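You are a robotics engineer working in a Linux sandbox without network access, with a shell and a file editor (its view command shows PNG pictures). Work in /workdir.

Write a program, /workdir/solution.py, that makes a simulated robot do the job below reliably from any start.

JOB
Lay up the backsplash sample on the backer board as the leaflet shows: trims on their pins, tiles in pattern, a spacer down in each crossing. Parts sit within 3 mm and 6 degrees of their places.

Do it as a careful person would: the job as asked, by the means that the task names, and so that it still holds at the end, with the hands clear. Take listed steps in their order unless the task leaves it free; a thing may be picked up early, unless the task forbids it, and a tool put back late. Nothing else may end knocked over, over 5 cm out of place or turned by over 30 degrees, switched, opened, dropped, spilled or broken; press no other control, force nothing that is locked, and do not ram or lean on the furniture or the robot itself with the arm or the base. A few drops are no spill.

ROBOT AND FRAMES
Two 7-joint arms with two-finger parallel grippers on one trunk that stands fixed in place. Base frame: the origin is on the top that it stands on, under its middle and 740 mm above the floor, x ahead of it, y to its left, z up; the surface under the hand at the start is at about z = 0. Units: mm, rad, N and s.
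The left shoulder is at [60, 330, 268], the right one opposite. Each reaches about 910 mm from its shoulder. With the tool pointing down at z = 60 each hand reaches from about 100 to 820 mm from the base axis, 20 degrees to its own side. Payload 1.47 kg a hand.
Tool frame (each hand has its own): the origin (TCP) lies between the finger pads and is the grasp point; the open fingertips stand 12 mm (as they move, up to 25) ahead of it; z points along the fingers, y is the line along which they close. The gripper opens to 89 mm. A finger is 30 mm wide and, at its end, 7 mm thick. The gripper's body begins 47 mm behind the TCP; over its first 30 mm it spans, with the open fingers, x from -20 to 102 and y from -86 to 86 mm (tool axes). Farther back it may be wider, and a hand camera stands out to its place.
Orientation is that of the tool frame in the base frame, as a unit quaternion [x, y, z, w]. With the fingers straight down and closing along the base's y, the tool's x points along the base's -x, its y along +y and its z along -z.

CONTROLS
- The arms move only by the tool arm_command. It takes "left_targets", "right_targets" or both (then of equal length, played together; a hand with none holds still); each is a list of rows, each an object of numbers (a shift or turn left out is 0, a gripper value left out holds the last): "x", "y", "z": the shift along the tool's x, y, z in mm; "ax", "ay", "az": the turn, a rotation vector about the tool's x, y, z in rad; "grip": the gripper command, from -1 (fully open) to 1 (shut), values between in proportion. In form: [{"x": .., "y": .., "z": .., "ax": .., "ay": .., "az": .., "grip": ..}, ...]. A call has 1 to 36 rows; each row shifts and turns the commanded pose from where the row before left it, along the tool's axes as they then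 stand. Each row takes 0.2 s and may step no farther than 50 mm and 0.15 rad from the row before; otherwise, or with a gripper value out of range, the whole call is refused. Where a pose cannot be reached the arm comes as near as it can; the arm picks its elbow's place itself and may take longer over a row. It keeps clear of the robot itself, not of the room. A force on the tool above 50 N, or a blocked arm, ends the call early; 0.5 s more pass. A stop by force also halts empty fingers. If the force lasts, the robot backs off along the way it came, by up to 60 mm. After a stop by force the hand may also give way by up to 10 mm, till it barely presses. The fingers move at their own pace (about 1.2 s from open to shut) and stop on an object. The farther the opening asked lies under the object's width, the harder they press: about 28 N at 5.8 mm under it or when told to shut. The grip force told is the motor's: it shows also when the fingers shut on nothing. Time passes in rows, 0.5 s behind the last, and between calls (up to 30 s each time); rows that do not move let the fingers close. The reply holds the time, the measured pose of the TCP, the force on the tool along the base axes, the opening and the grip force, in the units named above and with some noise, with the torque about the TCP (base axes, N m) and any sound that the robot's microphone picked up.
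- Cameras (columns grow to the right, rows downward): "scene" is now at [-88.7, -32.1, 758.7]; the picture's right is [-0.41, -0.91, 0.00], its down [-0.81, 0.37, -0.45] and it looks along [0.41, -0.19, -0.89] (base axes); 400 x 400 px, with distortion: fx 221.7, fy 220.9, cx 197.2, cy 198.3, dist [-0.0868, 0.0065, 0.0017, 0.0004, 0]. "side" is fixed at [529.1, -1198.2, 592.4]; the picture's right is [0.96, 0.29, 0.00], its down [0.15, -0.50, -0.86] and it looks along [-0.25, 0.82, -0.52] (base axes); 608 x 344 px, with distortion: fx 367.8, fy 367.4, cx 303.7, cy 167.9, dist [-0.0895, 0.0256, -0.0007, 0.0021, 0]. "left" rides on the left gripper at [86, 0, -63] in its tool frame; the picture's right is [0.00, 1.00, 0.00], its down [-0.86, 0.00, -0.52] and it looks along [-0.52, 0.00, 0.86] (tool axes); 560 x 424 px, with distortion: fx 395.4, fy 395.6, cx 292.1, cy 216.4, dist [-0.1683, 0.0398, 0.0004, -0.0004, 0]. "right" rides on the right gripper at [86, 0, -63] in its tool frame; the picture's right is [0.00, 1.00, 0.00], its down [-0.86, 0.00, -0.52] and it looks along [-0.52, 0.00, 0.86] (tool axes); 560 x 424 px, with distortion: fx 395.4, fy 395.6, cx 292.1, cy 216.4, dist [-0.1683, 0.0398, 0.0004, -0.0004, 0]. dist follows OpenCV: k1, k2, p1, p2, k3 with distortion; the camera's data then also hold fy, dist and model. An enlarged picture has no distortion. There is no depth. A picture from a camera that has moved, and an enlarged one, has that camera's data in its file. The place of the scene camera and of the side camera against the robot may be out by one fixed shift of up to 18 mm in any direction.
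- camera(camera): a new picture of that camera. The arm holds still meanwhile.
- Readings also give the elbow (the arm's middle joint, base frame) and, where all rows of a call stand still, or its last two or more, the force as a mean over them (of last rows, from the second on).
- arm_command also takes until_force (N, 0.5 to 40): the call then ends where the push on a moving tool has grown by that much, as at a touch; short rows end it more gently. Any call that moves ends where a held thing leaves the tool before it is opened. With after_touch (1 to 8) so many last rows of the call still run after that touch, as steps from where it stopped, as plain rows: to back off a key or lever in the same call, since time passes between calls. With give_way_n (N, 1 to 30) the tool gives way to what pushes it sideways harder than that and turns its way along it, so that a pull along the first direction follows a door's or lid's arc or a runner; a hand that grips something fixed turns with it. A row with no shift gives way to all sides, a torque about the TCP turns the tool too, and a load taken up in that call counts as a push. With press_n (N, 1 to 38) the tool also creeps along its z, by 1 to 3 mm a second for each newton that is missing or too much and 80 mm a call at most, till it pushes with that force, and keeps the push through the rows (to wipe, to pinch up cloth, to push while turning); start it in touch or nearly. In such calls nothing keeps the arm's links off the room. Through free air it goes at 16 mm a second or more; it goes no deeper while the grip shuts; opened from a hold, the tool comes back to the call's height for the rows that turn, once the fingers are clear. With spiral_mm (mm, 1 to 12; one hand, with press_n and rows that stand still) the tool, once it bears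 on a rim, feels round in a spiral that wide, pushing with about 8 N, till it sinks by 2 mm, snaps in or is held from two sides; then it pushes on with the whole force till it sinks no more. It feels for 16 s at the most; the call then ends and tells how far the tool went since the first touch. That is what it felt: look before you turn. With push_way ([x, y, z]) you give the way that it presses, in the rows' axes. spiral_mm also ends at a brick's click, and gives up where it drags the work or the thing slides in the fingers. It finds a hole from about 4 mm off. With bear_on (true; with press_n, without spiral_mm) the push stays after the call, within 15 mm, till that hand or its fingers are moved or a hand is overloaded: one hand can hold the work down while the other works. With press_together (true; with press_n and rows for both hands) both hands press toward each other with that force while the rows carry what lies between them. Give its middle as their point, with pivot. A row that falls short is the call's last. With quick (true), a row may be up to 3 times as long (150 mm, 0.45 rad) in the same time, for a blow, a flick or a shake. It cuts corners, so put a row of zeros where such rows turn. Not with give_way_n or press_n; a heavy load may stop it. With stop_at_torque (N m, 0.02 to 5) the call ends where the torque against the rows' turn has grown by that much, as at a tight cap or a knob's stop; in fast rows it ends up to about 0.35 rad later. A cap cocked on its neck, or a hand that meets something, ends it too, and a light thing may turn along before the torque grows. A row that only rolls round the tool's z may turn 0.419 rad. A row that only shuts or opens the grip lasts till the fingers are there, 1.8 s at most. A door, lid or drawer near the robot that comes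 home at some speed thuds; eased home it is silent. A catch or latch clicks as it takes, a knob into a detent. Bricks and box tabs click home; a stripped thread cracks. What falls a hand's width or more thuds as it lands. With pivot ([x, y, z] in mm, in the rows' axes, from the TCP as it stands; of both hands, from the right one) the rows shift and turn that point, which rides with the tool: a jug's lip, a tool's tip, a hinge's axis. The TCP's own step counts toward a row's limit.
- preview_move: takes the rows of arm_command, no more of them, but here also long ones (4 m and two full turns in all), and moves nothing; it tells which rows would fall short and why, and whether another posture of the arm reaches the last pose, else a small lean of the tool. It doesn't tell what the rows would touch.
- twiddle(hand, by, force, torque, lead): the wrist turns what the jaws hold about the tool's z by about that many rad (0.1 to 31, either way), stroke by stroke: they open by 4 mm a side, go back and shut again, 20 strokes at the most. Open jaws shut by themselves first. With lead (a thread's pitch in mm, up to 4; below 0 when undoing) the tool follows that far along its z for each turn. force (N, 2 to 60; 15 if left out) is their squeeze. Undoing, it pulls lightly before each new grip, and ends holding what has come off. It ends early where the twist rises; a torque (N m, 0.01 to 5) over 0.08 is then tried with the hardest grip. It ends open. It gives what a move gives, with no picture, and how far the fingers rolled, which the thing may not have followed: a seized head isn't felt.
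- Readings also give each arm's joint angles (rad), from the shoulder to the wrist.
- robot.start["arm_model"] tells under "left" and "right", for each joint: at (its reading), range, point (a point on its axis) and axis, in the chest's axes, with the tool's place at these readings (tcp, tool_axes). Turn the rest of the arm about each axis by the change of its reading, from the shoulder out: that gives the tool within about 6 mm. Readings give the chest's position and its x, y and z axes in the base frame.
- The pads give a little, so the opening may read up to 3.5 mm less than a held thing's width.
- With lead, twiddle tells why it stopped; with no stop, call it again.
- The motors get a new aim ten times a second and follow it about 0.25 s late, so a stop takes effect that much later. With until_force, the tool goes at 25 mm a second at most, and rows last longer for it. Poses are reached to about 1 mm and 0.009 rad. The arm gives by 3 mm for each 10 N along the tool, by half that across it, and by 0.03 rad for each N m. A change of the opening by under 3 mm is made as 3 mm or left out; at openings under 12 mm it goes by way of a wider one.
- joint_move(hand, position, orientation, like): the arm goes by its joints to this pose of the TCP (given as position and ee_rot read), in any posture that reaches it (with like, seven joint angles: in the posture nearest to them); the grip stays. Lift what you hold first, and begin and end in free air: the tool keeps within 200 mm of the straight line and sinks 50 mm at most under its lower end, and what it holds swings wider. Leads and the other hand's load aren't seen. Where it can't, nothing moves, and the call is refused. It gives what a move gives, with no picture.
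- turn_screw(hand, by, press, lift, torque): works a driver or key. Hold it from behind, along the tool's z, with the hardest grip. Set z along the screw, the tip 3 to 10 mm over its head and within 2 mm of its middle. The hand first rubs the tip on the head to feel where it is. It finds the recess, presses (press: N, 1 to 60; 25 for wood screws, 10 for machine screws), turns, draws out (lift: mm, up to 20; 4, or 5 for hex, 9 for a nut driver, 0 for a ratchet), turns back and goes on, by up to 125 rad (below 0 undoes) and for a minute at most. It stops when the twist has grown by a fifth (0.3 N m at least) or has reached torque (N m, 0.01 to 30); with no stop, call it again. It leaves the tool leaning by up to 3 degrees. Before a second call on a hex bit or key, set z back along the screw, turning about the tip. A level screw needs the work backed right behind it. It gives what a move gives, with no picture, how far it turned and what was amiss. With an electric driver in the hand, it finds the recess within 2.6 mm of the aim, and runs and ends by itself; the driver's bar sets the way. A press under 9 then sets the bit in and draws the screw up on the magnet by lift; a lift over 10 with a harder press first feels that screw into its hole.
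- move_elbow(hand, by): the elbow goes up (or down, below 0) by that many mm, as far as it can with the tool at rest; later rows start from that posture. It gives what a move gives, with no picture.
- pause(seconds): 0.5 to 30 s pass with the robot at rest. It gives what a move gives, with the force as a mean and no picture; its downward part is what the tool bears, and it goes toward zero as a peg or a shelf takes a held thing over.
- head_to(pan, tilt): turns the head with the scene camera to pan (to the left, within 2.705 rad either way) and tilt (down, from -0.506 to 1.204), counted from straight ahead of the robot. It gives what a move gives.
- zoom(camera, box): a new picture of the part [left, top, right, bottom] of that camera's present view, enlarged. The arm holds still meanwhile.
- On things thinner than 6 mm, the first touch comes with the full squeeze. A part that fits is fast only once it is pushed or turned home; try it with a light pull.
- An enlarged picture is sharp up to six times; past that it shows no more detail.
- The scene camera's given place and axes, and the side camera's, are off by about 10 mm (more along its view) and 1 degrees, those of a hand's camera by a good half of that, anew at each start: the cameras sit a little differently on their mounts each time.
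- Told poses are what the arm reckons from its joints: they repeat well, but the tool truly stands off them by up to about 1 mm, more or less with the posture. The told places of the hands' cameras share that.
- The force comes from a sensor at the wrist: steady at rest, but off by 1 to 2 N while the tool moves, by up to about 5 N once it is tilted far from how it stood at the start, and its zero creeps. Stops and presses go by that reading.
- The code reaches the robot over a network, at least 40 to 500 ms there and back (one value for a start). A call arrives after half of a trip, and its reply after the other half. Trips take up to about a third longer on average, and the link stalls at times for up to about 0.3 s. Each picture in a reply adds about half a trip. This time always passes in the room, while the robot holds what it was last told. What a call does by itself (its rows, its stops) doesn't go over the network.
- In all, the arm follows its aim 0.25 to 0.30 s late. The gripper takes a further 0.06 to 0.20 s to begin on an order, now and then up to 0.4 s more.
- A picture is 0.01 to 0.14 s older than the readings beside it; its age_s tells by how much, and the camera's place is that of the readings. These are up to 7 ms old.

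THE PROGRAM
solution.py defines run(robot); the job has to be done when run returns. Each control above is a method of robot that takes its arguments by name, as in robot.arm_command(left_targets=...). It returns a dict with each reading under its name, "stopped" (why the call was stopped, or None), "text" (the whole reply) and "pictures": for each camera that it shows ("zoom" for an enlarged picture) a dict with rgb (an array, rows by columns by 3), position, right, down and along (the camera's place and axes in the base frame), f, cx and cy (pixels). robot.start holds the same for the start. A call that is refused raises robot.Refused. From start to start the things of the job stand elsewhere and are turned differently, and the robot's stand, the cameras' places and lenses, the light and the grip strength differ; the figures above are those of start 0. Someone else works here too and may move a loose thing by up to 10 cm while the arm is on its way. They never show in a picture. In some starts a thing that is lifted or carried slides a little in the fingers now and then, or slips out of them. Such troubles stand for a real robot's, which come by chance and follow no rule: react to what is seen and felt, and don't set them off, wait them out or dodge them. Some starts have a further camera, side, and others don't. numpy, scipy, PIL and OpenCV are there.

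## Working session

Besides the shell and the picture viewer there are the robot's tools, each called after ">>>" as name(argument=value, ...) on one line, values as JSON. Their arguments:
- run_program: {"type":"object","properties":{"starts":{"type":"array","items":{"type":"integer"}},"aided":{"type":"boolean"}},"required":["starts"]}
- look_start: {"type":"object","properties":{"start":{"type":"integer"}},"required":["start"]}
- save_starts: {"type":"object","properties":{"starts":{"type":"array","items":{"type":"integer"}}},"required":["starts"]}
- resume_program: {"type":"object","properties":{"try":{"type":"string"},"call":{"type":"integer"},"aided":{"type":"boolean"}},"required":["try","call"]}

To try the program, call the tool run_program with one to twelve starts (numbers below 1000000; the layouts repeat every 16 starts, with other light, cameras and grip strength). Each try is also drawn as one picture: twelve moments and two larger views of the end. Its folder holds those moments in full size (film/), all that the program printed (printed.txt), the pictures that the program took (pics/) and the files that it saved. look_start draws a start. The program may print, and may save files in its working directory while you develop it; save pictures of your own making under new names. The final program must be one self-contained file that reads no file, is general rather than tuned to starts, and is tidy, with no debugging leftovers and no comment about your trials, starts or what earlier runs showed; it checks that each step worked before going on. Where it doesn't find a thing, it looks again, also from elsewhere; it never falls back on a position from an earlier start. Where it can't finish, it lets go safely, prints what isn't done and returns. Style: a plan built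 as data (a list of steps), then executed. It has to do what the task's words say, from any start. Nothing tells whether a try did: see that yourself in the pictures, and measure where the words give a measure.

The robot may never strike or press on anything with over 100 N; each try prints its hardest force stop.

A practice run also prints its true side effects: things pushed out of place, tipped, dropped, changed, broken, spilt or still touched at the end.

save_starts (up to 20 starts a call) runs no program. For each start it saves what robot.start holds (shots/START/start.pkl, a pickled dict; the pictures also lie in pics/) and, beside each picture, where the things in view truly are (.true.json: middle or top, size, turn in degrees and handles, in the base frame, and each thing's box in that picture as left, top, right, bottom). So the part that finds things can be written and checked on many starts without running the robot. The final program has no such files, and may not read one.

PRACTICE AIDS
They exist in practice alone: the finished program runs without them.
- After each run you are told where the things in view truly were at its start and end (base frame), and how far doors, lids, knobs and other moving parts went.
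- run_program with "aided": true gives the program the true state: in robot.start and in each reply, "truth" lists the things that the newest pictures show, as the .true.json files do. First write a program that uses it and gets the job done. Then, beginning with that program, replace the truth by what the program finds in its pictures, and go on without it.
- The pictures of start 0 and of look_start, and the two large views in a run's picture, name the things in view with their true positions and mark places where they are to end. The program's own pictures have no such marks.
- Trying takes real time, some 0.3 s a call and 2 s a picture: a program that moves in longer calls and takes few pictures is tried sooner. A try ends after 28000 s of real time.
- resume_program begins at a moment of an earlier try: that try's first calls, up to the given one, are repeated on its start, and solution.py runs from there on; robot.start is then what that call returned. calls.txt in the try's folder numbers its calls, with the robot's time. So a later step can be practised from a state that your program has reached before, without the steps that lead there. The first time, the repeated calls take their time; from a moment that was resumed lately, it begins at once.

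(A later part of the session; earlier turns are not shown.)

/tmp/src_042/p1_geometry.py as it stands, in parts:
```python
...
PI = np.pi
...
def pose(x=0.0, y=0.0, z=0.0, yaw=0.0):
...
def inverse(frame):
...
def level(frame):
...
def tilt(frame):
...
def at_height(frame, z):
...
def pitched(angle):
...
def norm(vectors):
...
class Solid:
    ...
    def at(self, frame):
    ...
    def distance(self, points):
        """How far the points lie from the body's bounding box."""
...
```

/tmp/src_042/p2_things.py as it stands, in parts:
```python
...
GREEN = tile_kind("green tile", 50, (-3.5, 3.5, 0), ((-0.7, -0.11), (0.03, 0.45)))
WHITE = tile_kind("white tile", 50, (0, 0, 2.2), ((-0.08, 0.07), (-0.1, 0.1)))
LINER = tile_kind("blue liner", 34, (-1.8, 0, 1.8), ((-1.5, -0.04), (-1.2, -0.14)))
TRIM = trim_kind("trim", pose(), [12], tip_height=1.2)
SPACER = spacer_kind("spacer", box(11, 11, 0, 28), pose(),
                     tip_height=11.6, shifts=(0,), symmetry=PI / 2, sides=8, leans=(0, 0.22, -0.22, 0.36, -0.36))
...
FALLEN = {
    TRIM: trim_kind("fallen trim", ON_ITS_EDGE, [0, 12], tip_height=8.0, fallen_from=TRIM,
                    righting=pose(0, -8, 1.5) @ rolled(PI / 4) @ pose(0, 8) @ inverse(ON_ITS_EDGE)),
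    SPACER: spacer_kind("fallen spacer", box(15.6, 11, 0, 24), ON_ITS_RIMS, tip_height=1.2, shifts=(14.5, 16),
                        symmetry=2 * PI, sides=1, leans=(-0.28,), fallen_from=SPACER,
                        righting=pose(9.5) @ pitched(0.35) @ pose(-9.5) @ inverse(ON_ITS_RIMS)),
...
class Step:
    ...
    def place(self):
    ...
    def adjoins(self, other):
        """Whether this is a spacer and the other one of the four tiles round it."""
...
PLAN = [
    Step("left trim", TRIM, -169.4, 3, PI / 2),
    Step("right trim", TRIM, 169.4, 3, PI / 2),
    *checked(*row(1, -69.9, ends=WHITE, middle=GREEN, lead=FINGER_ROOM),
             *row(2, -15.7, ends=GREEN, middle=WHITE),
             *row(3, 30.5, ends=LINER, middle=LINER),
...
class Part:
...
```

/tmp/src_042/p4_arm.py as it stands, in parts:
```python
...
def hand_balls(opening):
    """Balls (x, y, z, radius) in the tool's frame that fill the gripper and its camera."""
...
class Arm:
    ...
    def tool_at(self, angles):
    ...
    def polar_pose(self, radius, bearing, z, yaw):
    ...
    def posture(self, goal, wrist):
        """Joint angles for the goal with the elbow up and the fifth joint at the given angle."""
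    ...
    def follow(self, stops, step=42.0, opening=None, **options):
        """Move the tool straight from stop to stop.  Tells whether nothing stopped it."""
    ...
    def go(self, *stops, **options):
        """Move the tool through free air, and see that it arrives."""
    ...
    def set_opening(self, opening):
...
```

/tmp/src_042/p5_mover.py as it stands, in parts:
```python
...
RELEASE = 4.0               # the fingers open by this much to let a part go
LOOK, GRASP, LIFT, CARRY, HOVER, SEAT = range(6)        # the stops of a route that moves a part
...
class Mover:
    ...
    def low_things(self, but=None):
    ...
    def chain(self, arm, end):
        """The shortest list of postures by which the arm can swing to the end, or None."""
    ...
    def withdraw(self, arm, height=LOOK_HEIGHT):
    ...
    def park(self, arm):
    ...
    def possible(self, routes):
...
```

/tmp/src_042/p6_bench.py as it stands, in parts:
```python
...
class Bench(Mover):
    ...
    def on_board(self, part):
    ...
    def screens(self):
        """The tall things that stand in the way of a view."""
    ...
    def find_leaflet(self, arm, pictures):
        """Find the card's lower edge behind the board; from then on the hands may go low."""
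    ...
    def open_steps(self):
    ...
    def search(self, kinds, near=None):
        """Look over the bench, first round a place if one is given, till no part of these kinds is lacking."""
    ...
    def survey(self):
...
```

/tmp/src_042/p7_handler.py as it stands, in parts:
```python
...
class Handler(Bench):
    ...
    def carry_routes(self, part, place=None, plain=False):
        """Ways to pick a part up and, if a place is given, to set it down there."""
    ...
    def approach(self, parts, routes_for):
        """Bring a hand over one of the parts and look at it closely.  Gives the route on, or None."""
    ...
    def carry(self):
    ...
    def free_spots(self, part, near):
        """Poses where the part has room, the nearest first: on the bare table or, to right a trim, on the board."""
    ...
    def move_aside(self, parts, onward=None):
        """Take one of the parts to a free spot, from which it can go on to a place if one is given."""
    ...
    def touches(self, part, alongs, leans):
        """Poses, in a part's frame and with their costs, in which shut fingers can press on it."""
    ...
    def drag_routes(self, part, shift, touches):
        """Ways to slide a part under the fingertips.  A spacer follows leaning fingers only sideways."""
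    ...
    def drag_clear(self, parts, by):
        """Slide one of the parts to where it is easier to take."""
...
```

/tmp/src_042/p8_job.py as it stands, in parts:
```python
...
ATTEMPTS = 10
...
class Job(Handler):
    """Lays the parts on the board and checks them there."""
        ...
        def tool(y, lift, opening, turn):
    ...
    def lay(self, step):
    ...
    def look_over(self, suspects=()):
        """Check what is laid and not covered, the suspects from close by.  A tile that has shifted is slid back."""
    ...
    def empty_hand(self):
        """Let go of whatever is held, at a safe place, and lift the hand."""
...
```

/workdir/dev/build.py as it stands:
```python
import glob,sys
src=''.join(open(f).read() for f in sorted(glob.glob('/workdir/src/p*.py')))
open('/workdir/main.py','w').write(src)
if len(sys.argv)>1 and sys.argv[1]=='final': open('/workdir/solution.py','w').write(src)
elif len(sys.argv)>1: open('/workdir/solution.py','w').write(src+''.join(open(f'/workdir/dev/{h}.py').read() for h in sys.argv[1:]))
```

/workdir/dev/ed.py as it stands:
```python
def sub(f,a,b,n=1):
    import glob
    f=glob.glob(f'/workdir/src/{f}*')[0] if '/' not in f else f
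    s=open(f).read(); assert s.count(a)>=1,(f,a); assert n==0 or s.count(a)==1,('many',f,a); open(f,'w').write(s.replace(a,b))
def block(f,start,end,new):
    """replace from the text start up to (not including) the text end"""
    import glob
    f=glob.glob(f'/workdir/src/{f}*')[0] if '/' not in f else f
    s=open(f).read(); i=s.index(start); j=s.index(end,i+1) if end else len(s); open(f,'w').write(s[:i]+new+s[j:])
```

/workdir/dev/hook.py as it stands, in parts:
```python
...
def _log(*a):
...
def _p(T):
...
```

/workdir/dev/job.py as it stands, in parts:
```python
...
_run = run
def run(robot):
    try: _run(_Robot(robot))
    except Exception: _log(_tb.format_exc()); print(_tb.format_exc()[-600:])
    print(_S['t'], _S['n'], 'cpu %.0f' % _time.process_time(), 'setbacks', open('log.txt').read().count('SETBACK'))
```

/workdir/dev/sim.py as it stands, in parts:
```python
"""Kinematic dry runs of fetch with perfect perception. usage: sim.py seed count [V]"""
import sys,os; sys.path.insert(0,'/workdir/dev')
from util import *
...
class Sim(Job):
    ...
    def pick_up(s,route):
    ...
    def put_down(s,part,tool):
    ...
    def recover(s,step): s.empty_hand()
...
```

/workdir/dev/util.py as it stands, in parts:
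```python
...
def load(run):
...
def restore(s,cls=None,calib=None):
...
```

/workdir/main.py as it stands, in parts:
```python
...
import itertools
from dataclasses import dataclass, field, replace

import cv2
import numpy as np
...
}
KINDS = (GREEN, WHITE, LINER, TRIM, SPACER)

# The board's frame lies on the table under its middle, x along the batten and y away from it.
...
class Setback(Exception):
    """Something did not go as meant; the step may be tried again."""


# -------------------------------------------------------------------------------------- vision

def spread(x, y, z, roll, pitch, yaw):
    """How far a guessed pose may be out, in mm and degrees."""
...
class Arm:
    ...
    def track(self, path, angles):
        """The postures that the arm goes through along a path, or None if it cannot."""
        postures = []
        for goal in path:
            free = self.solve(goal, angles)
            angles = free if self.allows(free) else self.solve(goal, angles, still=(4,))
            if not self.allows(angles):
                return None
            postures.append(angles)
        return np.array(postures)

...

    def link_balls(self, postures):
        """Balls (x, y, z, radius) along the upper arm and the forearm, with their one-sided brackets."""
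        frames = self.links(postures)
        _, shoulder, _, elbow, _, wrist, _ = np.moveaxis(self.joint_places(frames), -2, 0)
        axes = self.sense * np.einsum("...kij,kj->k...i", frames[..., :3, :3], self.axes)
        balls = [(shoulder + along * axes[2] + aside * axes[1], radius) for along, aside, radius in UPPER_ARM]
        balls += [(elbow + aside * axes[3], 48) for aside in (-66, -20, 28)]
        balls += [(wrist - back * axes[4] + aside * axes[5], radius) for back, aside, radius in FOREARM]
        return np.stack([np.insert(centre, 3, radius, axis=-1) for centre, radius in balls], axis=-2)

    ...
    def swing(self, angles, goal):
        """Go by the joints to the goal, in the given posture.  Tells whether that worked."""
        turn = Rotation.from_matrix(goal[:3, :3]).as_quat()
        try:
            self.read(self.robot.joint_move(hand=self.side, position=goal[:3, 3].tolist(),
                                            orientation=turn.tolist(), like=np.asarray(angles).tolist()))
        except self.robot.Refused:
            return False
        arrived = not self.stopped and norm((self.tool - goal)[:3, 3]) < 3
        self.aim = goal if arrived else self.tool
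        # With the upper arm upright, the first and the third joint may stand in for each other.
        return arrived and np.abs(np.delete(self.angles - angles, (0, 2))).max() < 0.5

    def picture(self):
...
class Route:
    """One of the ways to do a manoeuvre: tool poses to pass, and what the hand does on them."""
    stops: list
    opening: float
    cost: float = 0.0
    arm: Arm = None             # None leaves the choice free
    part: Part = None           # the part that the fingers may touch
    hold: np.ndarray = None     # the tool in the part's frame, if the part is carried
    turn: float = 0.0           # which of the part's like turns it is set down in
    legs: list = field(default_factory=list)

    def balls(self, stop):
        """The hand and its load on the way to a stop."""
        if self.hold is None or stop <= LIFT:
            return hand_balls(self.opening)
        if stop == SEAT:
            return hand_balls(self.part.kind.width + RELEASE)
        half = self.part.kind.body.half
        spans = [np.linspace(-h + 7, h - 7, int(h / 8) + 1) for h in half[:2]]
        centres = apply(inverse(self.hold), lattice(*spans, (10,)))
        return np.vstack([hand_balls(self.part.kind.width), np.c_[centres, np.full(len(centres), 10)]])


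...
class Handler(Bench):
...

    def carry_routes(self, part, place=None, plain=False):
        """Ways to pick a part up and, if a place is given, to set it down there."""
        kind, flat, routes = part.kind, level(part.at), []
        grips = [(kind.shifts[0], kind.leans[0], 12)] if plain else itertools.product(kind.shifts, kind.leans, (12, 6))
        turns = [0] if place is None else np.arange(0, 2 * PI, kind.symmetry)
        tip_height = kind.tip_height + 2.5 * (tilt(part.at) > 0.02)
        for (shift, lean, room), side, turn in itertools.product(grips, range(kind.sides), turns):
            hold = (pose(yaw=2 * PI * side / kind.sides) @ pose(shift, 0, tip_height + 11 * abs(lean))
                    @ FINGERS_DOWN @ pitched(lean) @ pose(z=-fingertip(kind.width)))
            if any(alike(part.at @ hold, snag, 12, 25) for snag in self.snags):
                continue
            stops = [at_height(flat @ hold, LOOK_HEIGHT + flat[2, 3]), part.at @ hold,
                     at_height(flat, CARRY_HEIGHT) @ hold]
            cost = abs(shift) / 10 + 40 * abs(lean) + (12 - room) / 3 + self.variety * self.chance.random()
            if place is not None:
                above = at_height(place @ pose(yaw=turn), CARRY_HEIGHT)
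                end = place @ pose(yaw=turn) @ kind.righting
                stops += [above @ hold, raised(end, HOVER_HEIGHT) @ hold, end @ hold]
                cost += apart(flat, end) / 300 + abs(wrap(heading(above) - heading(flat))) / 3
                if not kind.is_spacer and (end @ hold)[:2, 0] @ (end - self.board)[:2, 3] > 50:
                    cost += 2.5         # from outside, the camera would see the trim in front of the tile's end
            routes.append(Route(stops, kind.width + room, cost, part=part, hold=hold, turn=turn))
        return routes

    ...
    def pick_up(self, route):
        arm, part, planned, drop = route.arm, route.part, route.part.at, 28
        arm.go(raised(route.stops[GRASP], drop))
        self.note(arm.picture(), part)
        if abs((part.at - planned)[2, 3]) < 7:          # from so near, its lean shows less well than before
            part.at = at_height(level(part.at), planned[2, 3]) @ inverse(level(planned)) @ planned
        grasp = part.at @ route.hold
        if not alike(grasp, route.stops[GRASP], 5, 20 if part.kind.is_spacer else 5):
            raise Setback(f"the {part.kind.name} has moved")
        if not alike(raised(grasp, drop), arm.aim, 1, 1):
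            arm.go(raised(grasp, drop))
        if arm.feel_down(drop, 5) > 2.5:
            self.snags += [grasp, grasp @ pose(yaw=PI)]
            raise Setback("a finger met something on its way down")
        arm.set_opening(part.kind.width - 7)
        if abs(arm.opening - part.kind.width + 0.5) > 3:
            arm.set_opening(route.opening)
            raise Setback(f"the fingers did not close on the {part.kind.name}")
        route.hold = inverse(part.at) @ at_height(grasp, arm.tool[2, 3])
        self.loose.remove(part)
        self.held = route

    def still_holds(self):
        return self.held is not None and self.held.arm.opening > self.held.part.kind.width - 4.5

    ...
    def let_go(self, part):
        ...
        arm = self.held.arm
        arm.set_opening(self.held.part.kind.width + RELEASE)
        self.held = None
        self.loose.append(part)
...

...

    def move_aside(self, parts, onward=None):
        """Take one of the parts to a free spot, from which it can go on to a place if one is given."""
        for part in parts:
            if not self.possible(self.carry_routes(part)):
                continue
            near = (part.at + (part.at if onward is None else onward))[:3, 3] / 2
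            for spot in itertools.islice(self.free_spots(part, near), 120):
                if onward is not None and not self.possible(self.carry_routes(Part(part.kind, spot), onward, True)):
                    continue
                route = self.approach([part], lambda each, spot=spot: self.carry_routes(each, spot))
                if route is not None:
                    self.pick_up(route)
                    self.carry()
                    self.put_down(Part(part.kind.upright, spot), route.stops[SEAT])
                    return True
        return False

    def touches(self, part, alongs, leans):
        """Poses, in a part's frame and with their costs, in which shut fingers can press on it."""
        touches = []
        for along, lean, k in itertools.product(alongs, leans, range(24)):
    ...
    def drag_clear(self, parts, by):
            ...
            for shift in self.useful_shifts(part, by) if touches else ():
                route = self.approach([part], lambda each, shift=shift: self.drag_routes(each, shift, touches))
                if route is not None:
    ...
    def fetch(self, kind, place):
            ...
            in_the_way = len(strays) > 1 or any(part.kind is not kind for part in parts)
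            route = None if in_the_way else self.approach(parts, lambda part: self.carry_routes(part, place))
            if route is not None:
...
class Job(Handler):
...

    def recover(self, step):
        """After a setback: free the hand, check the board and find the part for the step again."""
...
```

```bash
cd /workdir && cat > /tmp/e1.py <<'E'
import sys; sys.path.insert(0,'/workdir/dev')
from ed import *
# bumps and stages
sub('p2','''    """Something did not go as meant; the step may be tried again."""
''','''    """Something did not go as meant; the step may be tried again."""


class Bump(Setback):
    """An arm met something where free air was expected."""
''')
sub('p4','''    def link_balls(self, postures):''','''    def stages(self, start, end):
        """Postures that cut a move by the joints into pieces so straight that the robot makes no detour."""
        places = self.tool_at(np.linspace(start, end, 9))[:, :3, 3]
        if norm(places - np.linspace(places[0], places[-1], 9)).max() < 170 and abs(end[0] - start[0]) < 1.3:
            return [end]
        middle = (start + end) / 2
        return self.stages(start, middle) + self.stages(middle, end)

    def link_balls(self, postures):''')
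sub('p4','''        arrived = not self.stopped and norm((self.tool - goal)[:3, 3]) < 3
        self.aim = goal if arrived else self.tool
''','''        arrived = not self.stopped and norm((self.tool - goal)[:3, 3]) < 3
        self.aim = goal if arrived else self.tool
        if self.stopped:
            raise Bump(f"the {self.side} arm met something on its way")
''')
sub('p5','''        postures = []
        for start, end in zip(chain, chain[1:]):
            postures += list(np.linspace(start, end, int(abs(end[0] - start[0]) / 1.3) + 2)[1:])
''','''        postures = [posture for ends in zip(chain, chain[1:]) for posture in arm.stages(*ends)]
''')
block('p8','    def recover(self, step):','def run(robot)','''    def recover(self, step, trouble):
        """After a setback: free the hand, check the board and find the part for the step again."""
        near = self.active.tool[:3, 3]
        self.empty_hand()
        if isinstance(trouble, Bump):
            self.find_leaflet(self.active, [])
        self.search([step.kind], near)
        if self.laid:
            self.look_over([laid for laid in self.laid if self.variety and step.adjoins(laid)])

    def work(self):
        """Do the first open step of the plan till none is left, trying each again after setbacks."""
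        setbacks, trouble = dict.fromkeys(PLAN, 0), None
        while self.open_steps():
            step = self.open_steps()[0]
            self.variety, self.dead_ends = setbacks[step] // 2 * 2.0, []
            try:
                if not self.is_surveyed:
                    self.survey()
                elif trouble:
                    self.recover(step, trouble)
                else:
                    self.lay(step)
                    if setbacks[step]:          # what fell may have moved or hidden other parts
                        self.search(KINDS)
                    if step.then_check:
                        self.look_over()
                    self.snags = []
                trouble = None
            except Setback as setback:
                setbacks[step] += 1
                if setbacks[step] == ATTEMPTS:
                    raise
                trouble = setback

    def stand_clear(self):
        for action in (self.empty_hand, lambda: self.active and self.park(self.active)):
            try:
                action()
            except Setback as setback:
                print(f"While standing clear: {setback}.")


''')
# the rim grip
sub('p2','''KINDS = (GREEN, WHITE, LINER, TRIM, SPACER)
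''','''# Held by its flange, a fallen spacer cannot be righted, but it can be taken out of a tight corner.
BY_THE_FLANGE = replace(FALLEN[SPACER], width=22, shifts=(0,), sides=2, leans=SPACER.leans, righting=pose())
KINDS = (GREEN, WHITE, LINER, TRIM, SPACER)
''')
sub('p5','''    turn: float = 0.0           # which''','''    width: float = 0.0          # of the carried part between the pads
    turn: float = 0.0           # which''')
sub('p5','hand_balls(self.part.kind.width + RELEASE)','hand_balls(self.width + RELEASE)')
sub('p5','hand_balls(self.part.kind.width), np','hand_balls(self.width), np')
sub('p7','''    def carry_routes(self, part, place=None, plain=False):
        """Ways to pick a part up and, if a place is given, to set it down there."""
        kind, flat, routes = part.kind, level(part.at), []''','''    def carry_routes(self, part, place=None, plain=False, taken_as=None):
        """Ways to pick a part up and, if a place is given, to set it down there."""
        kind, flat, routes = taken_as or part.kind, level(part.at), []''')
sub('p7','part=part, hold=hold, turn=turn))','part=part, hold=hold, width=kind.width, turn=turn))')
sub('p7','''        arm.set_opening(part.kind.width - 7)
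        if abs(arm.opening - part.kind.width + 0.5) > 3:''','''        arm.set_opening(route.width - 7)
        if abs(arm.opening - route.width + 0.5) > 3:''')
sub('p7','self.held.arm.opening > self.held.part.kind.width - 4.5','self.held.arm.opening > self.held.width - 4.5')
sub('p7','arm.set_opening(self.held.part.kind.width + RELEASE)','arm.set_opening(self.held.width + RELEASE)')
block('p7','    def move_aside(self','    def touches(','''    def move_aside(self, parts, onward=None):
        """Take one of the parts to a free spot, from which it can be taken again and go on to a place."""
        options = [(part, part.kind, part.kind.upright) for part in parts]
        options += [(part, BY_THE_FLANGE, part.kind) for part in parts if part.kind is FALLEN[SPACER]]
        for part, taken_as, left_as in options:
            if not self.possible(self.carry_routes(part, taken_as=taken_as)):
                continue
            near = (part.at + (part.at if onward is None else onward))[:3, 3] / 2
            for spot in itertools.islice(self.free_spots(part, near), 120):
                if not self.possible(self.carry_routes(Part(left_as, spot), onward, plain=True)):
                    continue
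                route = self.approach([part], partial(self.carry_routes, place=spot, taken_as=taken_as))
                if route is not None:
                    self.pick_up(route)
                    self.carry()
                    self.put_down(Part(left_as, spot), route.stops[SEAT])
                    return True
        return False

''')
sub('p7','lambda each, shift=shift: self.drag_routes(each, shift, touches)','partial(self.drag_routes, shift=shift, touches=touches)')
sub('p7','lambda part: self.carry_routes(part, place))','partial(self.carry_routes, place=place))')
sub('p1','from dataclasses import dataclass, field, replace\n','from dataclasses import dataclass, field, replace\nfrom functools import partial\n')
E
python3 /tmp/e1.py && python3 dev/build.py && awk 'length>120{print FILENAME": "FNR}' src/*.py; grep -n "recover\|\.width\|move_aside\|swing" dev/hook.py dev/job.py dev/drops.py dev/shove.py dev/sim.py | head -20; cat dev/hook.py | head -120
```

```text
dev/job.py:19:_wrap(Handler, 'move_aside', lambda s, r, *a: f"-> {r}")
dev/drops.py:11:        route.arm.set_opening(route.part.kind.width + 10); route.arm.set_opening(route.part.kind.width - 7)
dev/sim.py:5:def fake_swing(self,angles,goal):
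dev/sim.py:22:Arm.go=fake_go; Arm.swing=fake_swing; Arm.follow=fake_follow; Arm.reaches=lambda s,l:True; Arm.picture=lambda s:None
dev/sim.py:33:        route.arm.go(route.stops[GRASP]); route.arm.opening=route.part.kind.width; s.loose.remove(route.part); s.held=route
dev/sim.py:37:    def recover(s,step): s.empty_hand()


# ---- development hooks (not part of the final program)
import pickle as _pickle, time as _time, traceback as _tb, functools as _ft
np.set_printoptions(precision=2, suppress=True, linewidth=220)
_LOG = open('log.txt', 'w', buffering=1)
_S = dict(t=0, n=0, job=None, calls=0)
def _log(*a):
    print(f"[{_S['t']:6.1f} c{_S['calls']}]", *a, file=_LOG)
def _p(T):
    if T is None: return 'None'
    u = np.degrees(untwist(inverse(level(T)) @ T @ (FINGERS_DOWN if T[2, 2] < 0 else np.eye(4)))[3:5])
    return f"({T[0,3]:.1f},{T[1,3]:.1f},{T[2,3]:.1f} y{np.degrees(heading(T)):.1f}" + (f" tilt{u[0]:.1f},{u[1]:.1f})" if np.abs(u).max() > 0.45 else ")")
class _Robot:
    def __init__(s, r): s._r = r; s.start = r.start; s.Refused = r.Refused
    def __getattr__(s, name):
        f = getattr(s._r, name)
        def call(**kw):
            _S['calls'] += 1
            try: r = f(**kw)
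            except s.Refused as e:
                _log('REFUSED', name, str(e)[:250]); raise
            _S['t'] = r.get('t', _S['t'])
            if name == 'preview_move':
                if 'fall short' in r['text']: _log('PREVIEW', r['text'][:400].replace('\n', ' '))
            elif name in ('camera', 'zoom'): _S['last'] = r
            else:
                h = kw.get('hand') or ('left' if 'left_targets' in kw else 'right')
                T = frame_of(r[h + '_position'], Rotation.from_quat(r[h + '_ee_rot']).as_matrix().T)
                extra = {k: v for k, v in kw.items() if k in ('until_force', 'press_n', 'spiral_mm')}
                if name == 'joint_move': extra = 'dq %.2f' % np.abs(np.array(kw['like']) - r[h + '_joint angles']).max()
                snd = [l for l in r['text'].split('\n') if any(w in l.lower() for w in ('sound', 'thud', 'click', 'crack', 'heard'))]
                _log('   .', name[:5], h[0], len(kw.get(h + '_targets', [])), _p(T), 'w', r[h + '_width'], 'F', r[h + '_ft_force'], 'q', np.round(r[h + '_joint angles'], 2).tolist(), extra or '', ('STOP ' + str(r['stopped'])) if r['stopped'] else '', snd or '')
            return r
        return call
def _wrap(cls, name, show):
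    f = getattr(cls, name)
    @_ft.wraps(f)
    def g(self, *a, **k):
        t = _time.process_time()
        r = f(self, *a, **k)
        try:
            m = show(self, r, *a, **k)
            if m is not None: _log(name, m, '[cpu %.2f]' % (_time.process_time() - t))
        except Exception as e: _log(name, 'logfail', repr(e))
        return r
    setattr(cls, name, g)
def _save_picture(arm, pic):
    _S['n'] += 1; pic.n = _S['n']; j = _S['job']
    shot = dict(_S['last']['pictures'][arm.side]); ok, png = cv2.imencode('.png', shot.pop('rgb'))
    state = dict(n=pic.n, t=_S['t'], side=arm.side, shot=shot, png=png, tool=arm.tool, opening=arm.opening, mount=arm.mount, grey=arm.grey, armboard=arm.board, angles=arm.angles,
                 board=j.board, leaflet=j.leaflet, loose=[(p.kind.name, p.at, p.seen_from) for p in j.loose], laid={s.name: a for s, a in j.laid.items()}, truth=_S['last'].get('truth'), worktop=j.worktop and j.worktop.points)
    with open('pics.pkl', 'ab') as f: _pickle.dump(state, f)
    return f"#{pic.n} {arm.side}"
_wrap(Arm, 'picture', _save_picture)
_wrap(Bench, 'spot_board', lambda s, r, pic: f"#{pic.n} {_p(r[0])} {r[1]:.2f}")
_wrap(Bench, 'fit_board', lambda s, r, pic, guess, *a, **k: f"#{pic.n} hits {r.hits}/{r.match.in_view} pin{r.pinning} d {untwist(inverse(pic.tool) @ r.at @ inverse(guess) @ pic.tool) * (1, 1, 1, 57.3, 57.3, 57.3)}")
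_wrap(Bench, 'calibrate', lambda s, r, arm, views: f"{arm.side} {untwist(arm.mount) * (1, 1, 1, 57.3, 57.3, 57.3)} board {_p(arm.board)} res {[round(float(np.median(np.abs(p.errors(m, arm.board)))), 2) for p, m in views]}")
_wrap(Bench, 'find_leaflet', lambda s, r, arm, pics: _p(inverse(s.board) @ s.leaflet))
_wrap(Bench, 'note', lambda s, r, pic, w=None: (f'wanted {_p(w.at)} ' if w else '') + f"#{pic.n} " + ' '.join(f"{k.name[:5]}:{sum(p.kind is k for p in s.loose)}" for k in KINDS))
_wrap(Bench, 'survey', lambda s, r: '\n' + '\n'.join(f"        {p.kind.name} {_p(p.at)} from {p.seen_from:.0f}" for p in s.loose))
_wrap(Mover, 'enter', lambda s, r, routes: f"{len(routes)} routes -> " + (f"{r.arm.side} cost {r.cost:.1f} " + ' '.join(_p(t) for t in r.stops) if r else 'NONE'))
_wrap(Mover, 'travel', lambda s, r, arm, q, goal: None if r else f"FAILED {arm.side} {_p(goal)} {q}")
_init = Bench.__init__
def _init2(self, robot):
    _S['job'] = self; _init(self, robot)
Bench.__init__ = _init2
_sb = Setback.__init__
def _sb2(self, *a):
    _sb(self, *a); _log('SETBACK', *a)
Setback.__init__ = _sb2
```

```bash
cd /workdir && export OMP_NUM_THREADS=1; sed -i 's/def recover(s,step)/def recover(s,step,trouble)/' dev/sim.py; cat > /tmp/fl.py <<'E'
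import sys; sys.path.insert(0,'/workdir/dev')
from util import *
rng=np.random.default_rng(1)
for run in ('040_start602','040_start615'):
    S=load(run); b,_=restore(S[-1]); b.active=None; b.loose=[]
    for a,sg in zip(b.arms,(1,-1)): a.rest=a.angles=a.posture(a.polar_pose(400,sg*1.66,400,sg*1.66),0); a.aim=a.tool=a.tool_at(a.angles)
    for name,gen in (('front 15-30',lambda:(rng.uniform(-200,200),-rng.uniform(15,30))),('front 30-70',lambda:(rng.uniform(-200,200),-rng.uniform(30,70))),('end 30-70',lambda:(rng.choice([-1,1])*rng.uniform(242,282),rng.uniform(-20,90))),('end 70-130',lambda:(rng.choice([-1,1])*rng.uniform(282,342),rng.uniform(-20,90)))):
        c=[0,0,0]; t=time.time()
        for k in range(40):
            p=Part(FALLEN[SPACER],at_height(b.leaflet@pose(*gen(),0,rng.uniform(0,2*PI)),0)); b.loose=[p]
            if b.on_board(p): continue
            c[0 if b.possible(b.carry_routes(p)) else 1 if b.possible(b.carry_routes(p,taken_as=BY_THE_FLANGE)) else 2]+=1
        print(run,name,'right/flange/none',c,round(time.time()-t))
E
python3 /tmp/fl.py
```

```text
040_start602 front 15-30 right/flange/none [21, 11, 8] 1
040_start602 front 30-70 right/flange/none [12, 20, 4] 1
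040_start602 end 30-70 right/flange/none [20, 19, 1] 1
040_start602 end 70-130 right/flange/none [29, 11, 0] 0
040_start615 front 15-30 right/flange/none [17, 11, 12] 1
040_start615 front 30-70 right/flange/none [24, 16, 0] 0
040_start615 end 30-70 right/flange/none [20, 12, 8] 0
040_start615 end 70-130 right/flange/none [27, 13, 0] 1
```

```bash
cd /workdir && cat > dev/fallen.py <<'E'


def _run(robot):
    job = Job(robot); job.survey(); rng = np.random.default_rng(int(job.board[0, 3] * 100))
    def rightable(p): return job.possible(job.carry_routes(p))
    def fallen(): return [p for p in job.loose if p.kind.fallen_from]
    for n in range(2):
        try:
            def room(p): return min(s.distance(p.at[:3, 3]) for s in job.screens())
            parts = sorted([p for p in job.loose if p.kind is SPACER], key=room)
            if room(parts[-1]) < 150:
                spot = next(s for s in job.free_spots(parts[-1], job.board[:3, 3]) if room(Part(SPACER, s)) > 150 and job.possible(job.carry_routes(Part(SPACER, s))))
                route = job.approach([parts[-1]], partial(job.carry_routes, place=spot)); job.pick_up(route); job.carry()
                job.put_down(Part(SPACER, spot), route.stops[SEAT]); parts = [job.loose[-1]]
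            def knock_routes(part):
                return [replace(r, stops=[*r.stops, at_height(r.stops[LIFT] @ pitched(0.75), 42)], hold=r.hold) for r in job.carry_routes(part) if tilt(r.stops[0]) < 0.01]
            route = job.approach([parts[-1]], knock_routes)
            if route is None: continue
            job.pick_up(route); arm = route.arm
            arm.go(route.stops[LIFT]); _log('INJECT knock')
            arm.follow([route.stops[3]])
            arm.set_opening(40); job.held = None
            arm.follow([route.stops[LIFT]]); job.withdraw(arm)
            job.search([SPACER], arm.tool[:3, 3])
            if not fallen(): continue
            part = fallen()[0]
            for _ in range(300):
                x, y = (rng.uniform(-200, 200), -rng.uniform(22, 70)) if rng.random() < 0.6 else (rng.choice([-1, 1]) * rng.uniform(250, 300), rng.uniform(-20, 90))
                spot = at_height(job.leaflet @ pose(x, y, 0, rng.uniform(0, 2 * PI)), 0); there = Part(part.kind, spot)
                if min(s.distance(spot[:3, 3]) for s in job.low_things(part)) < 25 or rightable(there): continue
                if not job.possible(job.carry_routes(there, taken_as=BY_THE_FLANGE)): continue
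                route = job.approach([part], partial(job.carry_routes, place=spot, taken_as=BY_THE_FLANGE))
                if route:
                    _log('INJECT corner', _p(inverse(job.leaflet) @ spot))
                    job.pick_up(route); job.carry(); job.put_down(there, route.stops[SEAT]); job.withdraw(job.active); break
            for k in range(5):
                try:
                    if not fallen(): break
                    if job.move_aside(fallen()):
                        _log('MOVED as', job.loose[-1].kind.name)
                        if job.loose[-1].kind is SPACER:
                            job.approach([job.loose[-1]], job.carry_routes); _log('RIGHTED')
                    else: job.drag_clear(fallen(), 25)
                except Setback:
                    job.empty_hand(); job.search([SPACER], job.active.tool[:3, 3])
        except Setback:
            job.empty_hand()
    job.stand_clear()
E
cat dev/job.py | tail -22; python3 dev/build.py hook job fallen
```

```text
def _best(at): return next((_fit(f) for f in _S['fits'][::-1] if f.at is at), _fit(_S['fits'][-1]))
_wrap(Handler, 'in_hand', lambda s, r, pic: f"#{pic.n} hold {_p(s.held.hold)} {_best(r)}")
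_wrap(Handler, 'pick_up', lambda s, r, route: f"{route.part.kind.name} {_p(route.part.at)} hold {_p(route.hold)} w {route.arm.opening}" + _truth(s, near=route.part.at))
_wrap(Job, 'line_up', lambda s, r, place: f"goal {_p(r)} from {_p(s.held.arm.tool)}")
_wrap(Arm, 'feel_down', lambda s, r, by, force, **k: f"by {by:.1f} short {r:.1f}")
_wrap(Job, 'gauge', lambda s, r, pic, part, **k: f"#{pic.n} {part.kind.name} {_p(r[0])} {_fit(_S['fits'][-1])}" + _truth(s, near=part.at))
_wrap(Handler, 'move_aside', lambda s, r, *a: f"-> {r}")
_drag = Handler.drag
def _drag2(route):
    _log('drag', route.part.kind.name, (route.stops[2] - route.stops[1])[:2, 3] @ _S['job'].board[:2, :2], _p(route.stops[1])); _drag(route)
Handler.drag = staticmethod(_drag2)
_wrap(Handler, 'drag_clear', lambda s, r, *a: f"-> {r}")
_wrap(Job, 'lay', lambda s, r, step: f"===== {step.name}: {_p(s.laid[step])} misfit {s.misfit(step, s.laid[step]):.2f}")
_wrap(Job, 'doubtful_steps', lambda s, r: f"DOUBT {[x.name for x in r]}")
_wrap(Bench, 'refind_board', lambda s, r: f"REFOUND {_p(s.board)}")
_wrap(Job, 'finish', lambda s, r, step, *a: f"----- {step.name}")
_wrap(Bench, 'measure', lambda s, r, pic, kind, guess, known: f"ODD #{pic.n} {r.kind.name} {_p(r.at)}" if r and (r.kind.fallen_from or tilt(r.at) > 0.02 or r.at[2, 3] > 1 and not known) else None)
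_run = run
def run(robot):
    try: _run(_Robot(robot))
    except Exception: _log(_tb.format_exc()); print(_tb.format_exc()[-600:])
    print(_S['t'], _S['n'], 'cpu %.0f' % _time.process_time(), 'setbacks', open('log.txt').read().count('SETBACK'))
```

>>> run_program(starts=[629,633,635,636,650,615], aided=true)

```text
start 629: the program ran to its end; ended at 340 s after 200 calls; force stops 0; side effects: none; picture: runs/043_start629/film.png
truly, at the start (base frame, mm): backer board middle [422.0, -7.0, 11.0], turned -179.0 degrees; edge trim middle [38.0, -215.0, 6.0], turned -64.0 degrees; edge trim middle [-4.0, 173.0, 6.0], turned -34.0 degrees; wall tile middle [413.0, 208.0, 5.0], turned 32.0 degrees; wall tile middle [732.0, -273.0, 5.0], turned -169.0 degrees; wall tile middle [900.0, -227.0, 5.0], turned -79.0 degrees; wall tile middle [680.0, -159.0, 5.0], turned -177.0 degrees; wall tile middle [683.0, 36.0, 5.0], turned -86.0 degrees; wall tile middle [817.0, -91.0, 5.0], turned -135.0 degrees; liner tile middle [115.0, -2.0, 5.0], turned -174.0 degrees; liner tile middle [94.0, -81.0, 5.0], turned 164.0 degrees; liner tile middle [166.0, 134.0, 5.0], turned 180.0 degrees; wall tile middle [744.0, 234.0, 5.0], turned 151.0 degrees; wall tile middle [687.0, -71.0, 5.0], turned -165.0 degrees; wall tile middle [789.0, 85.0, 5.0], turned -10.0 degrees; cross spacer middle [589.0, -170.0, 14.0], turned -179.0 degrees
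truly, at the end (base frame, mm): backer board middle [422.0, -7.0, 11.0], turned -179.0 degrees; edge trim middle [38.0, -215.0, 6.0], turned -64.0 degrees; edge trim middle [-4.0, 173.0, 6.0], turned -34.0 degrees; wall tile middle [413.0, 208.0, 5.0], turned 32.0 degrees; wall tile middle [732.0, -273.0, 5.0], turned -169.0 degrees; wall tile middle [900.0, -227.0, 5.0], turned -79.0 degrees; wall tile middle [680.0, -159.0, 5.0], turned -177.0 degrees; wall tile middle [683.0, 36.0, 5.0], turned -86.0 degrees; wall tile middle [817.0, -91.0, 5.0], turned -135.0 degrees; liner tile middle [115.0, -2.0, 5.0], turned -174.0 degrees; liner tile middle [94.0, -81.0, 5.0], turned 164.0 degrees; liner tile middle [166.0, 134.0, 5.0], turned 180.0 degrees; wall tile middle [744.0, 234.0, 5.0], turned 151.0 degrees; wall tile middle [687.0, -71.0, 5.0], turned -165.0 degrees; wall tile middle [789.0, 85.0, 5.0], turned -10.0 degrees; cross spacer middle [589.0, -170.0, 14.0], turned -179.0 degrees
339.8 36 cpu 41 setbacks 2

start 633: the program ran to its end; ended at 340 s after 218 calls; force stops 0; side effects: none; picture: runs/043_start633/film.png
truly, at the start (base frame, mm): backer board middle [312.0, -290.0, 11.0], turned -90.0 degrees; edge trim middle [235.0, -704.0, 6.0], turned -89.0 degrees; edge trim middle [267.0, -771.0, 6.0], turned 107.0 degrees; wall tile middle [215.0, -567.0, 5.0], turned -77.0 degrees; wall tile middle [568.0, 155.0, 5.0], turned 24.0 degrees; wall tile middle [135.0, -11.0, 5.0], turned -98.0 degrees; wall tile middle [450.0, 0.0, 5.0], turned -98.0 degrees; wall tile middle [440.0, 129.0, 5.0], turned 120.0 degrees; wall tile middle [586.0, 29.0, 5.0], turned -55.0 degrees; liner tile middle [445.0, -586.0, 5.0],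 turned -80.0 degrees; liner tile middle [336.0, -597.0, 5.0], turned 147.0 degrees; liner tile middle [12.0, -495.0, 5.0], turned -84.0 degrees; wall tile middle [168.0, 118.0, 5.0], turned 177.0 degrees; wall tile middle [303.0, 41.0, 5.0], turned -80.0 degrees; wall tile middle [215.0, -35.0, 5.0], turned -86.0 degrees; cross spacer middle [472.0, -171.0, 14.0], turned -131.0 degrees
truly, at the end (base frame, mm): backer board middle [312.0, -290.0, 11.0], turned -90.0 degrees; edge trim middle [235.0, -704.0, 6.0], turned -89.0 degrees; edge trim middle [267.0, -771.0, 6.0], turned 107.0 degrees; wall tile middle [215.0, -567.0, 5.0], turned -77.0 degrees; wall tile middle [568.0, 155.0, 5.0], turned 24.0 degrees; wall tile middle [135.0, -11.0, 5.0], turned -98.0 degrees; wall tile middle [450.0, 0.0, 5.0], turned -98.0 degrees; wall tile middle [440.0, 129.0, 5.0], turned 120.0 degrees; wall tile middle [586.0, 29.0, 5.0], turned -55.0 degrees; liner tile middle [445.0, -586.0, 5.0], turned -80.0 degrees; liner tile middle [336.0, -597.0, 5.0], turned 147.0 degrees; liner tile middle [12.0, -495.0, 5.0], turned -84.0 degrees; wall tile middle [168.0, 118.0, 5.0], turned 177.0 degrees; wall tile middle [303.0, 41.0, 5.0], turned -80.0 degrees; wall tile middle [215.0, -35.0, 5.0], turned -86.0 degrees; cross spacer middle [472.0, -171.0, 14.0], turned -131.0 degrees
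339.6 39 cpu 30 setbacks 2

start 635: the program ran to its end; ended at 357 s after 222 calls; force stops 0; side effects: none; picture: runs/043_start635/film.png
truly, at the start (base frame, mm): backer board middle [301.0, -298.0, 11.0], turned -88.0 degrees; edge trim middle [298.0, -692.0, 6.0], turned -91.0 degrees; edge trim middle [287.0, -760.0, 6.0], turned 111.0 degrees; wall tile middle [145.0, -611.0, 5.0], turned 169.0 degrees; wall tile middle [447.0, 163.0, 5.0], turned -91.0 degrees; wall tile middle [296.0, 133.0, 5.0], turned -100.0 degrees; wall tile middle [455.0, -4.0, 5.0], turned -80.0 degrees; wall tile middle [611.0, 40.0, 5.0], turned 86.0 degrees; wall tile middle [377.0, 104.0, 5.0], turned -87.0 degrees; liner tile middle [342.0, -585.0, 5.0], turned -115.0 degrees; liner tile middle [502.0, -643.0, 5.0], turned -87.0 degrees; liner tile middle [125.0, -479.0, 5.0], turned -102.0 degrees; wall tile middle [88.0, 110.0, 5.0], turned -128.0 degrees; wall tile middle [376.0, -19.0, 5.0], turned -89.0 degrees; wall tile middle [101.0, -140.0, 5.0], turned -77.0 degrees; cross spacer middle [537.0, -9.0, 14.0], turned -97.0 degrees
truly, at the end (base frame, mm): backer board middle [301.0, -298.0, 11.0], turned -88.0 degrees; edge trim middle [298.0, -692.0, 6.0], turned -91.0 degrees; edge trim middle [287.0, -760.0, 6.0], turned 111.0 degrees; wall tile middle [145.0, -611.0, 5.0], turned 169.0 degrees; wall tile middle [447.0, 163.0, 5.0], turned -91.0 degrees; wall tile middle [296.0, 133.0, 5.0], turned -100.0 degrees; wall tile middle [455.0, -4.0, 5.0], turned -80.0 degrees; wall tile middle [611.0, 40.0, 5.0], turned 86.0 degrees; wall tile middle [377.0, 104.0, 5.0], turned -87.0 degrees; liner tile middle [342.0, -585.0,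 5.0], turned -115.0 degrees; liner tile middle [502.0, -643.0, 5.0], turned -87.0 degrees; liner tile middle [125.0, -479.0, 5.0], turned -102.0 degrees; wall tile middle [88.0, 110.0, 5.0], turned -128.0 degrees; wall tile middle [376.0, -19.0, 5.0], turned -89.0 degrees; wall tile middle [101.0, -140.0, 5.0], turned -77.0 degrees; cross spacer middle [537.0, -9.0, 14.0], turned -97.0 degrees
356.9 42 cpu 33 setbacks 2

start 636: the program ran to its end; ended at 335 s after 211 calls; force stops 0; side effects: none; picture: runs/043_start636/film.png
truly, at the start (base frame, mm): backer board middle [312.0, -190.0, 11.0], turned -90.0 degrees; edge trim middle [320.0, -575.0, 6.0], turned -90.0 degrees; edge trim middle [430.0, -643.0, 6.0], turned 107.0 degrees; wall tile middle [165.0, -595.0, 5.0], turned -83.0 degrees; wall tile middle [537.0, 268.0, 5.0], turned -52.0 degrees; wall tile middle [282.0, 215.0, 5.0], turned -82.0 degrees; wall tile middle [456.0, 111.0, 5.0], turned -97.0 degrees; wall tile middle [260.0, 67.0, 5.0], turned -87.0 degrees; wall tile middle [376.0, 263.0, 5.0], turned -107.0 degrees; liner tile middle [427.0, -491.0, 5.0], turned -86.0 degrees; liner tile middle [216.0, -477.0, 5.0], turned 37.0 degrees; liner tile middle [152.0, -140.0, 5.0], turned -87.0 degrees; wall tile middle [175.0, 262.0, 5.0], turned 75.0 degrees; wall tile middle [340.0, 66.0, 5.0], turned -84.0 degrees; wall tile middle [131.0, 59.0, 5.0], turned 94.0 degrees; cross spacer middle [528.0, 128.0, 14.0], turned 73.0 degrees
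truly, at the end (base frame, mm): backer board middle [312.0, -190.0, 11.0], turned -90.0 degrees; edge trim middle [320.0, -575.0, 6.0], turned -90.0 degrees; edge trim middle [430.0, -643.0, 6.0], turned 107.0 degrees; wall tile middle [165.0, -595.0, 5.0], turned -83.0 degrees; wall tile middle [537.0, 268.0, 5.0], turned -52.0 degrees; wall tile middle [282.0, 215.0, 5.0], turned -82.0 degrees; wall tile middle [456.0, 111.0, 5.0], turned -97.0 degrees; wall tile middle [260.0, 67.0, 5.0], turned -87.0 degrees; wall tile middle [376.0, 263.0, 5.0], turned -107.0 degrees; liner tile middle [427.0, -491.0, 5.0], turned -86.0 degrees; liner tile middle [216.0, -477.0, 5.0], turned 37.0 degrees; liner tile middle [152.0, -140.0, 5.0], turned -87.0 degrees; wall tile middle [175.0, 262.0, 5.0], turned 75.0 degrees; wall tile middle [340.0, 66.0, 5.0], turned -84.0 degrees; wall tile middle [131.0, 59.0, 5.0], turned 94.0 degrees; cross spacer middle [345.0, -442.0, 14.0], turned -82.0 degrees
334.5 38 cpu 25 setbacks 0

start 650: the program ran to its end; ended at 462 s after 286 calls; force stops 0; side effects: none; picture: runs/043_start650/film.png
truly, at the start (base frame, mm): backer board middle [317.0, 118.0, 11.0], turned -95.0 degrees; edge trim middle [432.0, -388.0, 6.0], turned -77.0 degrees; edge trim middle [221.0, -343.0, 6.0], turned 89.0 degrees; wall tile middle [128.0, -54.0, 5.0], turned -90.0 degrees; wall tile middle [482.0, 552.0, 5.0], turned -93.0 degrees; wall tile middle [27.0, 456.0, 5.0], turned 164.0 degrees; wall tile middle [455.0, 383.0, 5.0], turned -92.0 degrees; wall tile middle [213.0, 392.0, 5.0], turned -108.0 degrees; wall tile middle [405.0, 529.0, 5.0], turned -87.0 degrees; liner tile middle [468.0, -170.0, 5.0],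 turned 93.0 degrees; liner tile middle [173.0, -212.0, 5.0], turned -39.0 degrees; liner tile middle [312.0, -160.0, 5.0], turned -90.0 degrees; wall tile middle [215.0, 554.0, 5.0], turned 179.0 degrees; wall tile middle [334.0, 392.0, 5.0], turned -75.0 degrees; wall tile middle [82.0, 184.0, 5.0], turned 131.0 degrees; cross spacer middle [599.0, 384.0, 14.0], turned 24.0 degrees
truly, at the end (base frame, mm): backer board middle [317.0, 118.0, 11.0], turned -95.0 degrees; edge trim middle [432.0, -388.0, 6.0], turned -77.0 degrees; edge trim middle [221.0, -343.0, 6.0], turned 89.0 degrees; wall tile middle [128.0, -54.0, 5.0], turned -90.0 degrees; wall tile middle [482.0, 552.0, 5.0], turned -93.0 degrees; wall tile middle [27.0, 456.0, 5.0], turned 164.0 degrees; wall tile middle [455.0, 383.0, 5.0], turned -92.0 degrees; wall tile middle [213.0, 392.0, 5.0], turned -108.0 degrees; wall tile middle [405.0, 529.0, 5.0], turned -87.0 degrees; liner tile middle [468.0, -170.0, 5.0], turned 93.0 degrees; liner tile middle [173.0, -212.0, 5.0], turned -39.0 degrees; liner tile middle [312.0, -160.0, 5.0], turned -90.0 degrees; wall tile middle [215.0, 554.0, 5.0], turned 179.0 degrees; wall tile middle [334.0, 392.0, 5.0], turned -75.0 degrees; wall tile middle [82.0, 184.0, 5.0], turned 131.0 degrees; cross spacer middle [599.0, 384.0, 14.0], turned 24.0 degrees
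461.7 61 cpu 32 setbacks 0

start 615: the program ran to its end; ended at 449 s after 232 calls; force stops 0; side effects: none; picture: runs/043_start615/film.png
truly, at the start (base frame, mm): backer board middle [280.0, -385.0, 11.0], turned -88.0 degrees; edge trim middle [190.0, -825.0, 6.0], turned 113.0 degrees; edge trim middle [8.0, -577.0, 6.0], turned 150.0 degrees; wall tile middle [258.0, -707.0, 5.0], turned 177.0 degrees; wall tile middle [465.0, 52.0, 5.0], turned 92.0 degrees; wall tile middle [290.0, 24.0, 5.0], turned -80.0 degrees; wall tile middle [453.0, -160.0, 5.0], turned -94.0 degrees; wall tile middle [579.0, -68.0, 5.0], turned -164.0 degrees; wall tile middle [366.0, 20.0, 5.0], turned -93.0 degrees; liner tile middle [442.0, -572.0, 5.0], turned -91.0 degrees; liner tile middle [486.0, -787.0, 5.0], turned 3.0 degrees; liner tile middle [399.0, -863.0, 5.0], turned -163.0 degrees; wall tile middle [129.0, 62.0, 5.0], turned 10.0 degrees; wall tile middle [333.0, -115.0, 5.0], turned -92.0 degrees; wall tile middle [62.0, -173.0, 5.0], turned 176.0 degrees; cross spacer middle [444.0, -309.0, 14.0], turned 142.0 degrees
truly, at the end (base frame, mm): backer board middle [280.0, -385.0, 11.0], turned -88.0 degrees; edge trim middle [190.0, -825.0, 6.0], turned 113.0 degrees; edge trim middle [8.0, -577.0, 6.0], turned 150.0 degrees; wall tile middle [258.0, -707.0, 5.0], turned 177.0 degrees; wall tile middle [465.0, 52.0, 5.0], turned 92.0 degrees; wall tile middle [290.0, 24.0, 5.0], turned -80.0 degrees; wall tile middle [453.0, -160.0, 5.0], turned -94.0 degrees; wall tile middle [579.0, -68.0, 5.0], turned -164.0 degrees; wall tile middle [366.0, 20.0, 5.0], turned -93.0 degrees; liner tile middle [442.0, -572.0, 5.0], turned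 -91.0 degrees; liner tile middle [486.0, -787.0, 5.0], turned 3.0 degrees; liner tile middle [399.0, -863.0, 5.0], turned -163.0 degrees; wall tile middle [129.0, 62.0, 5.0], turned 10.0 degrees; wall tile middle [333.0, -115.0, 5.0], turned -92.0 degrees; wall tile middle [62.0, -173.0, 5.0], turned 176.0 degrees; cross spacer middle [444.0, -309.0, 14.0], turned 142.0 degrees
449.2 40 cpu 26 setbacks 0
```

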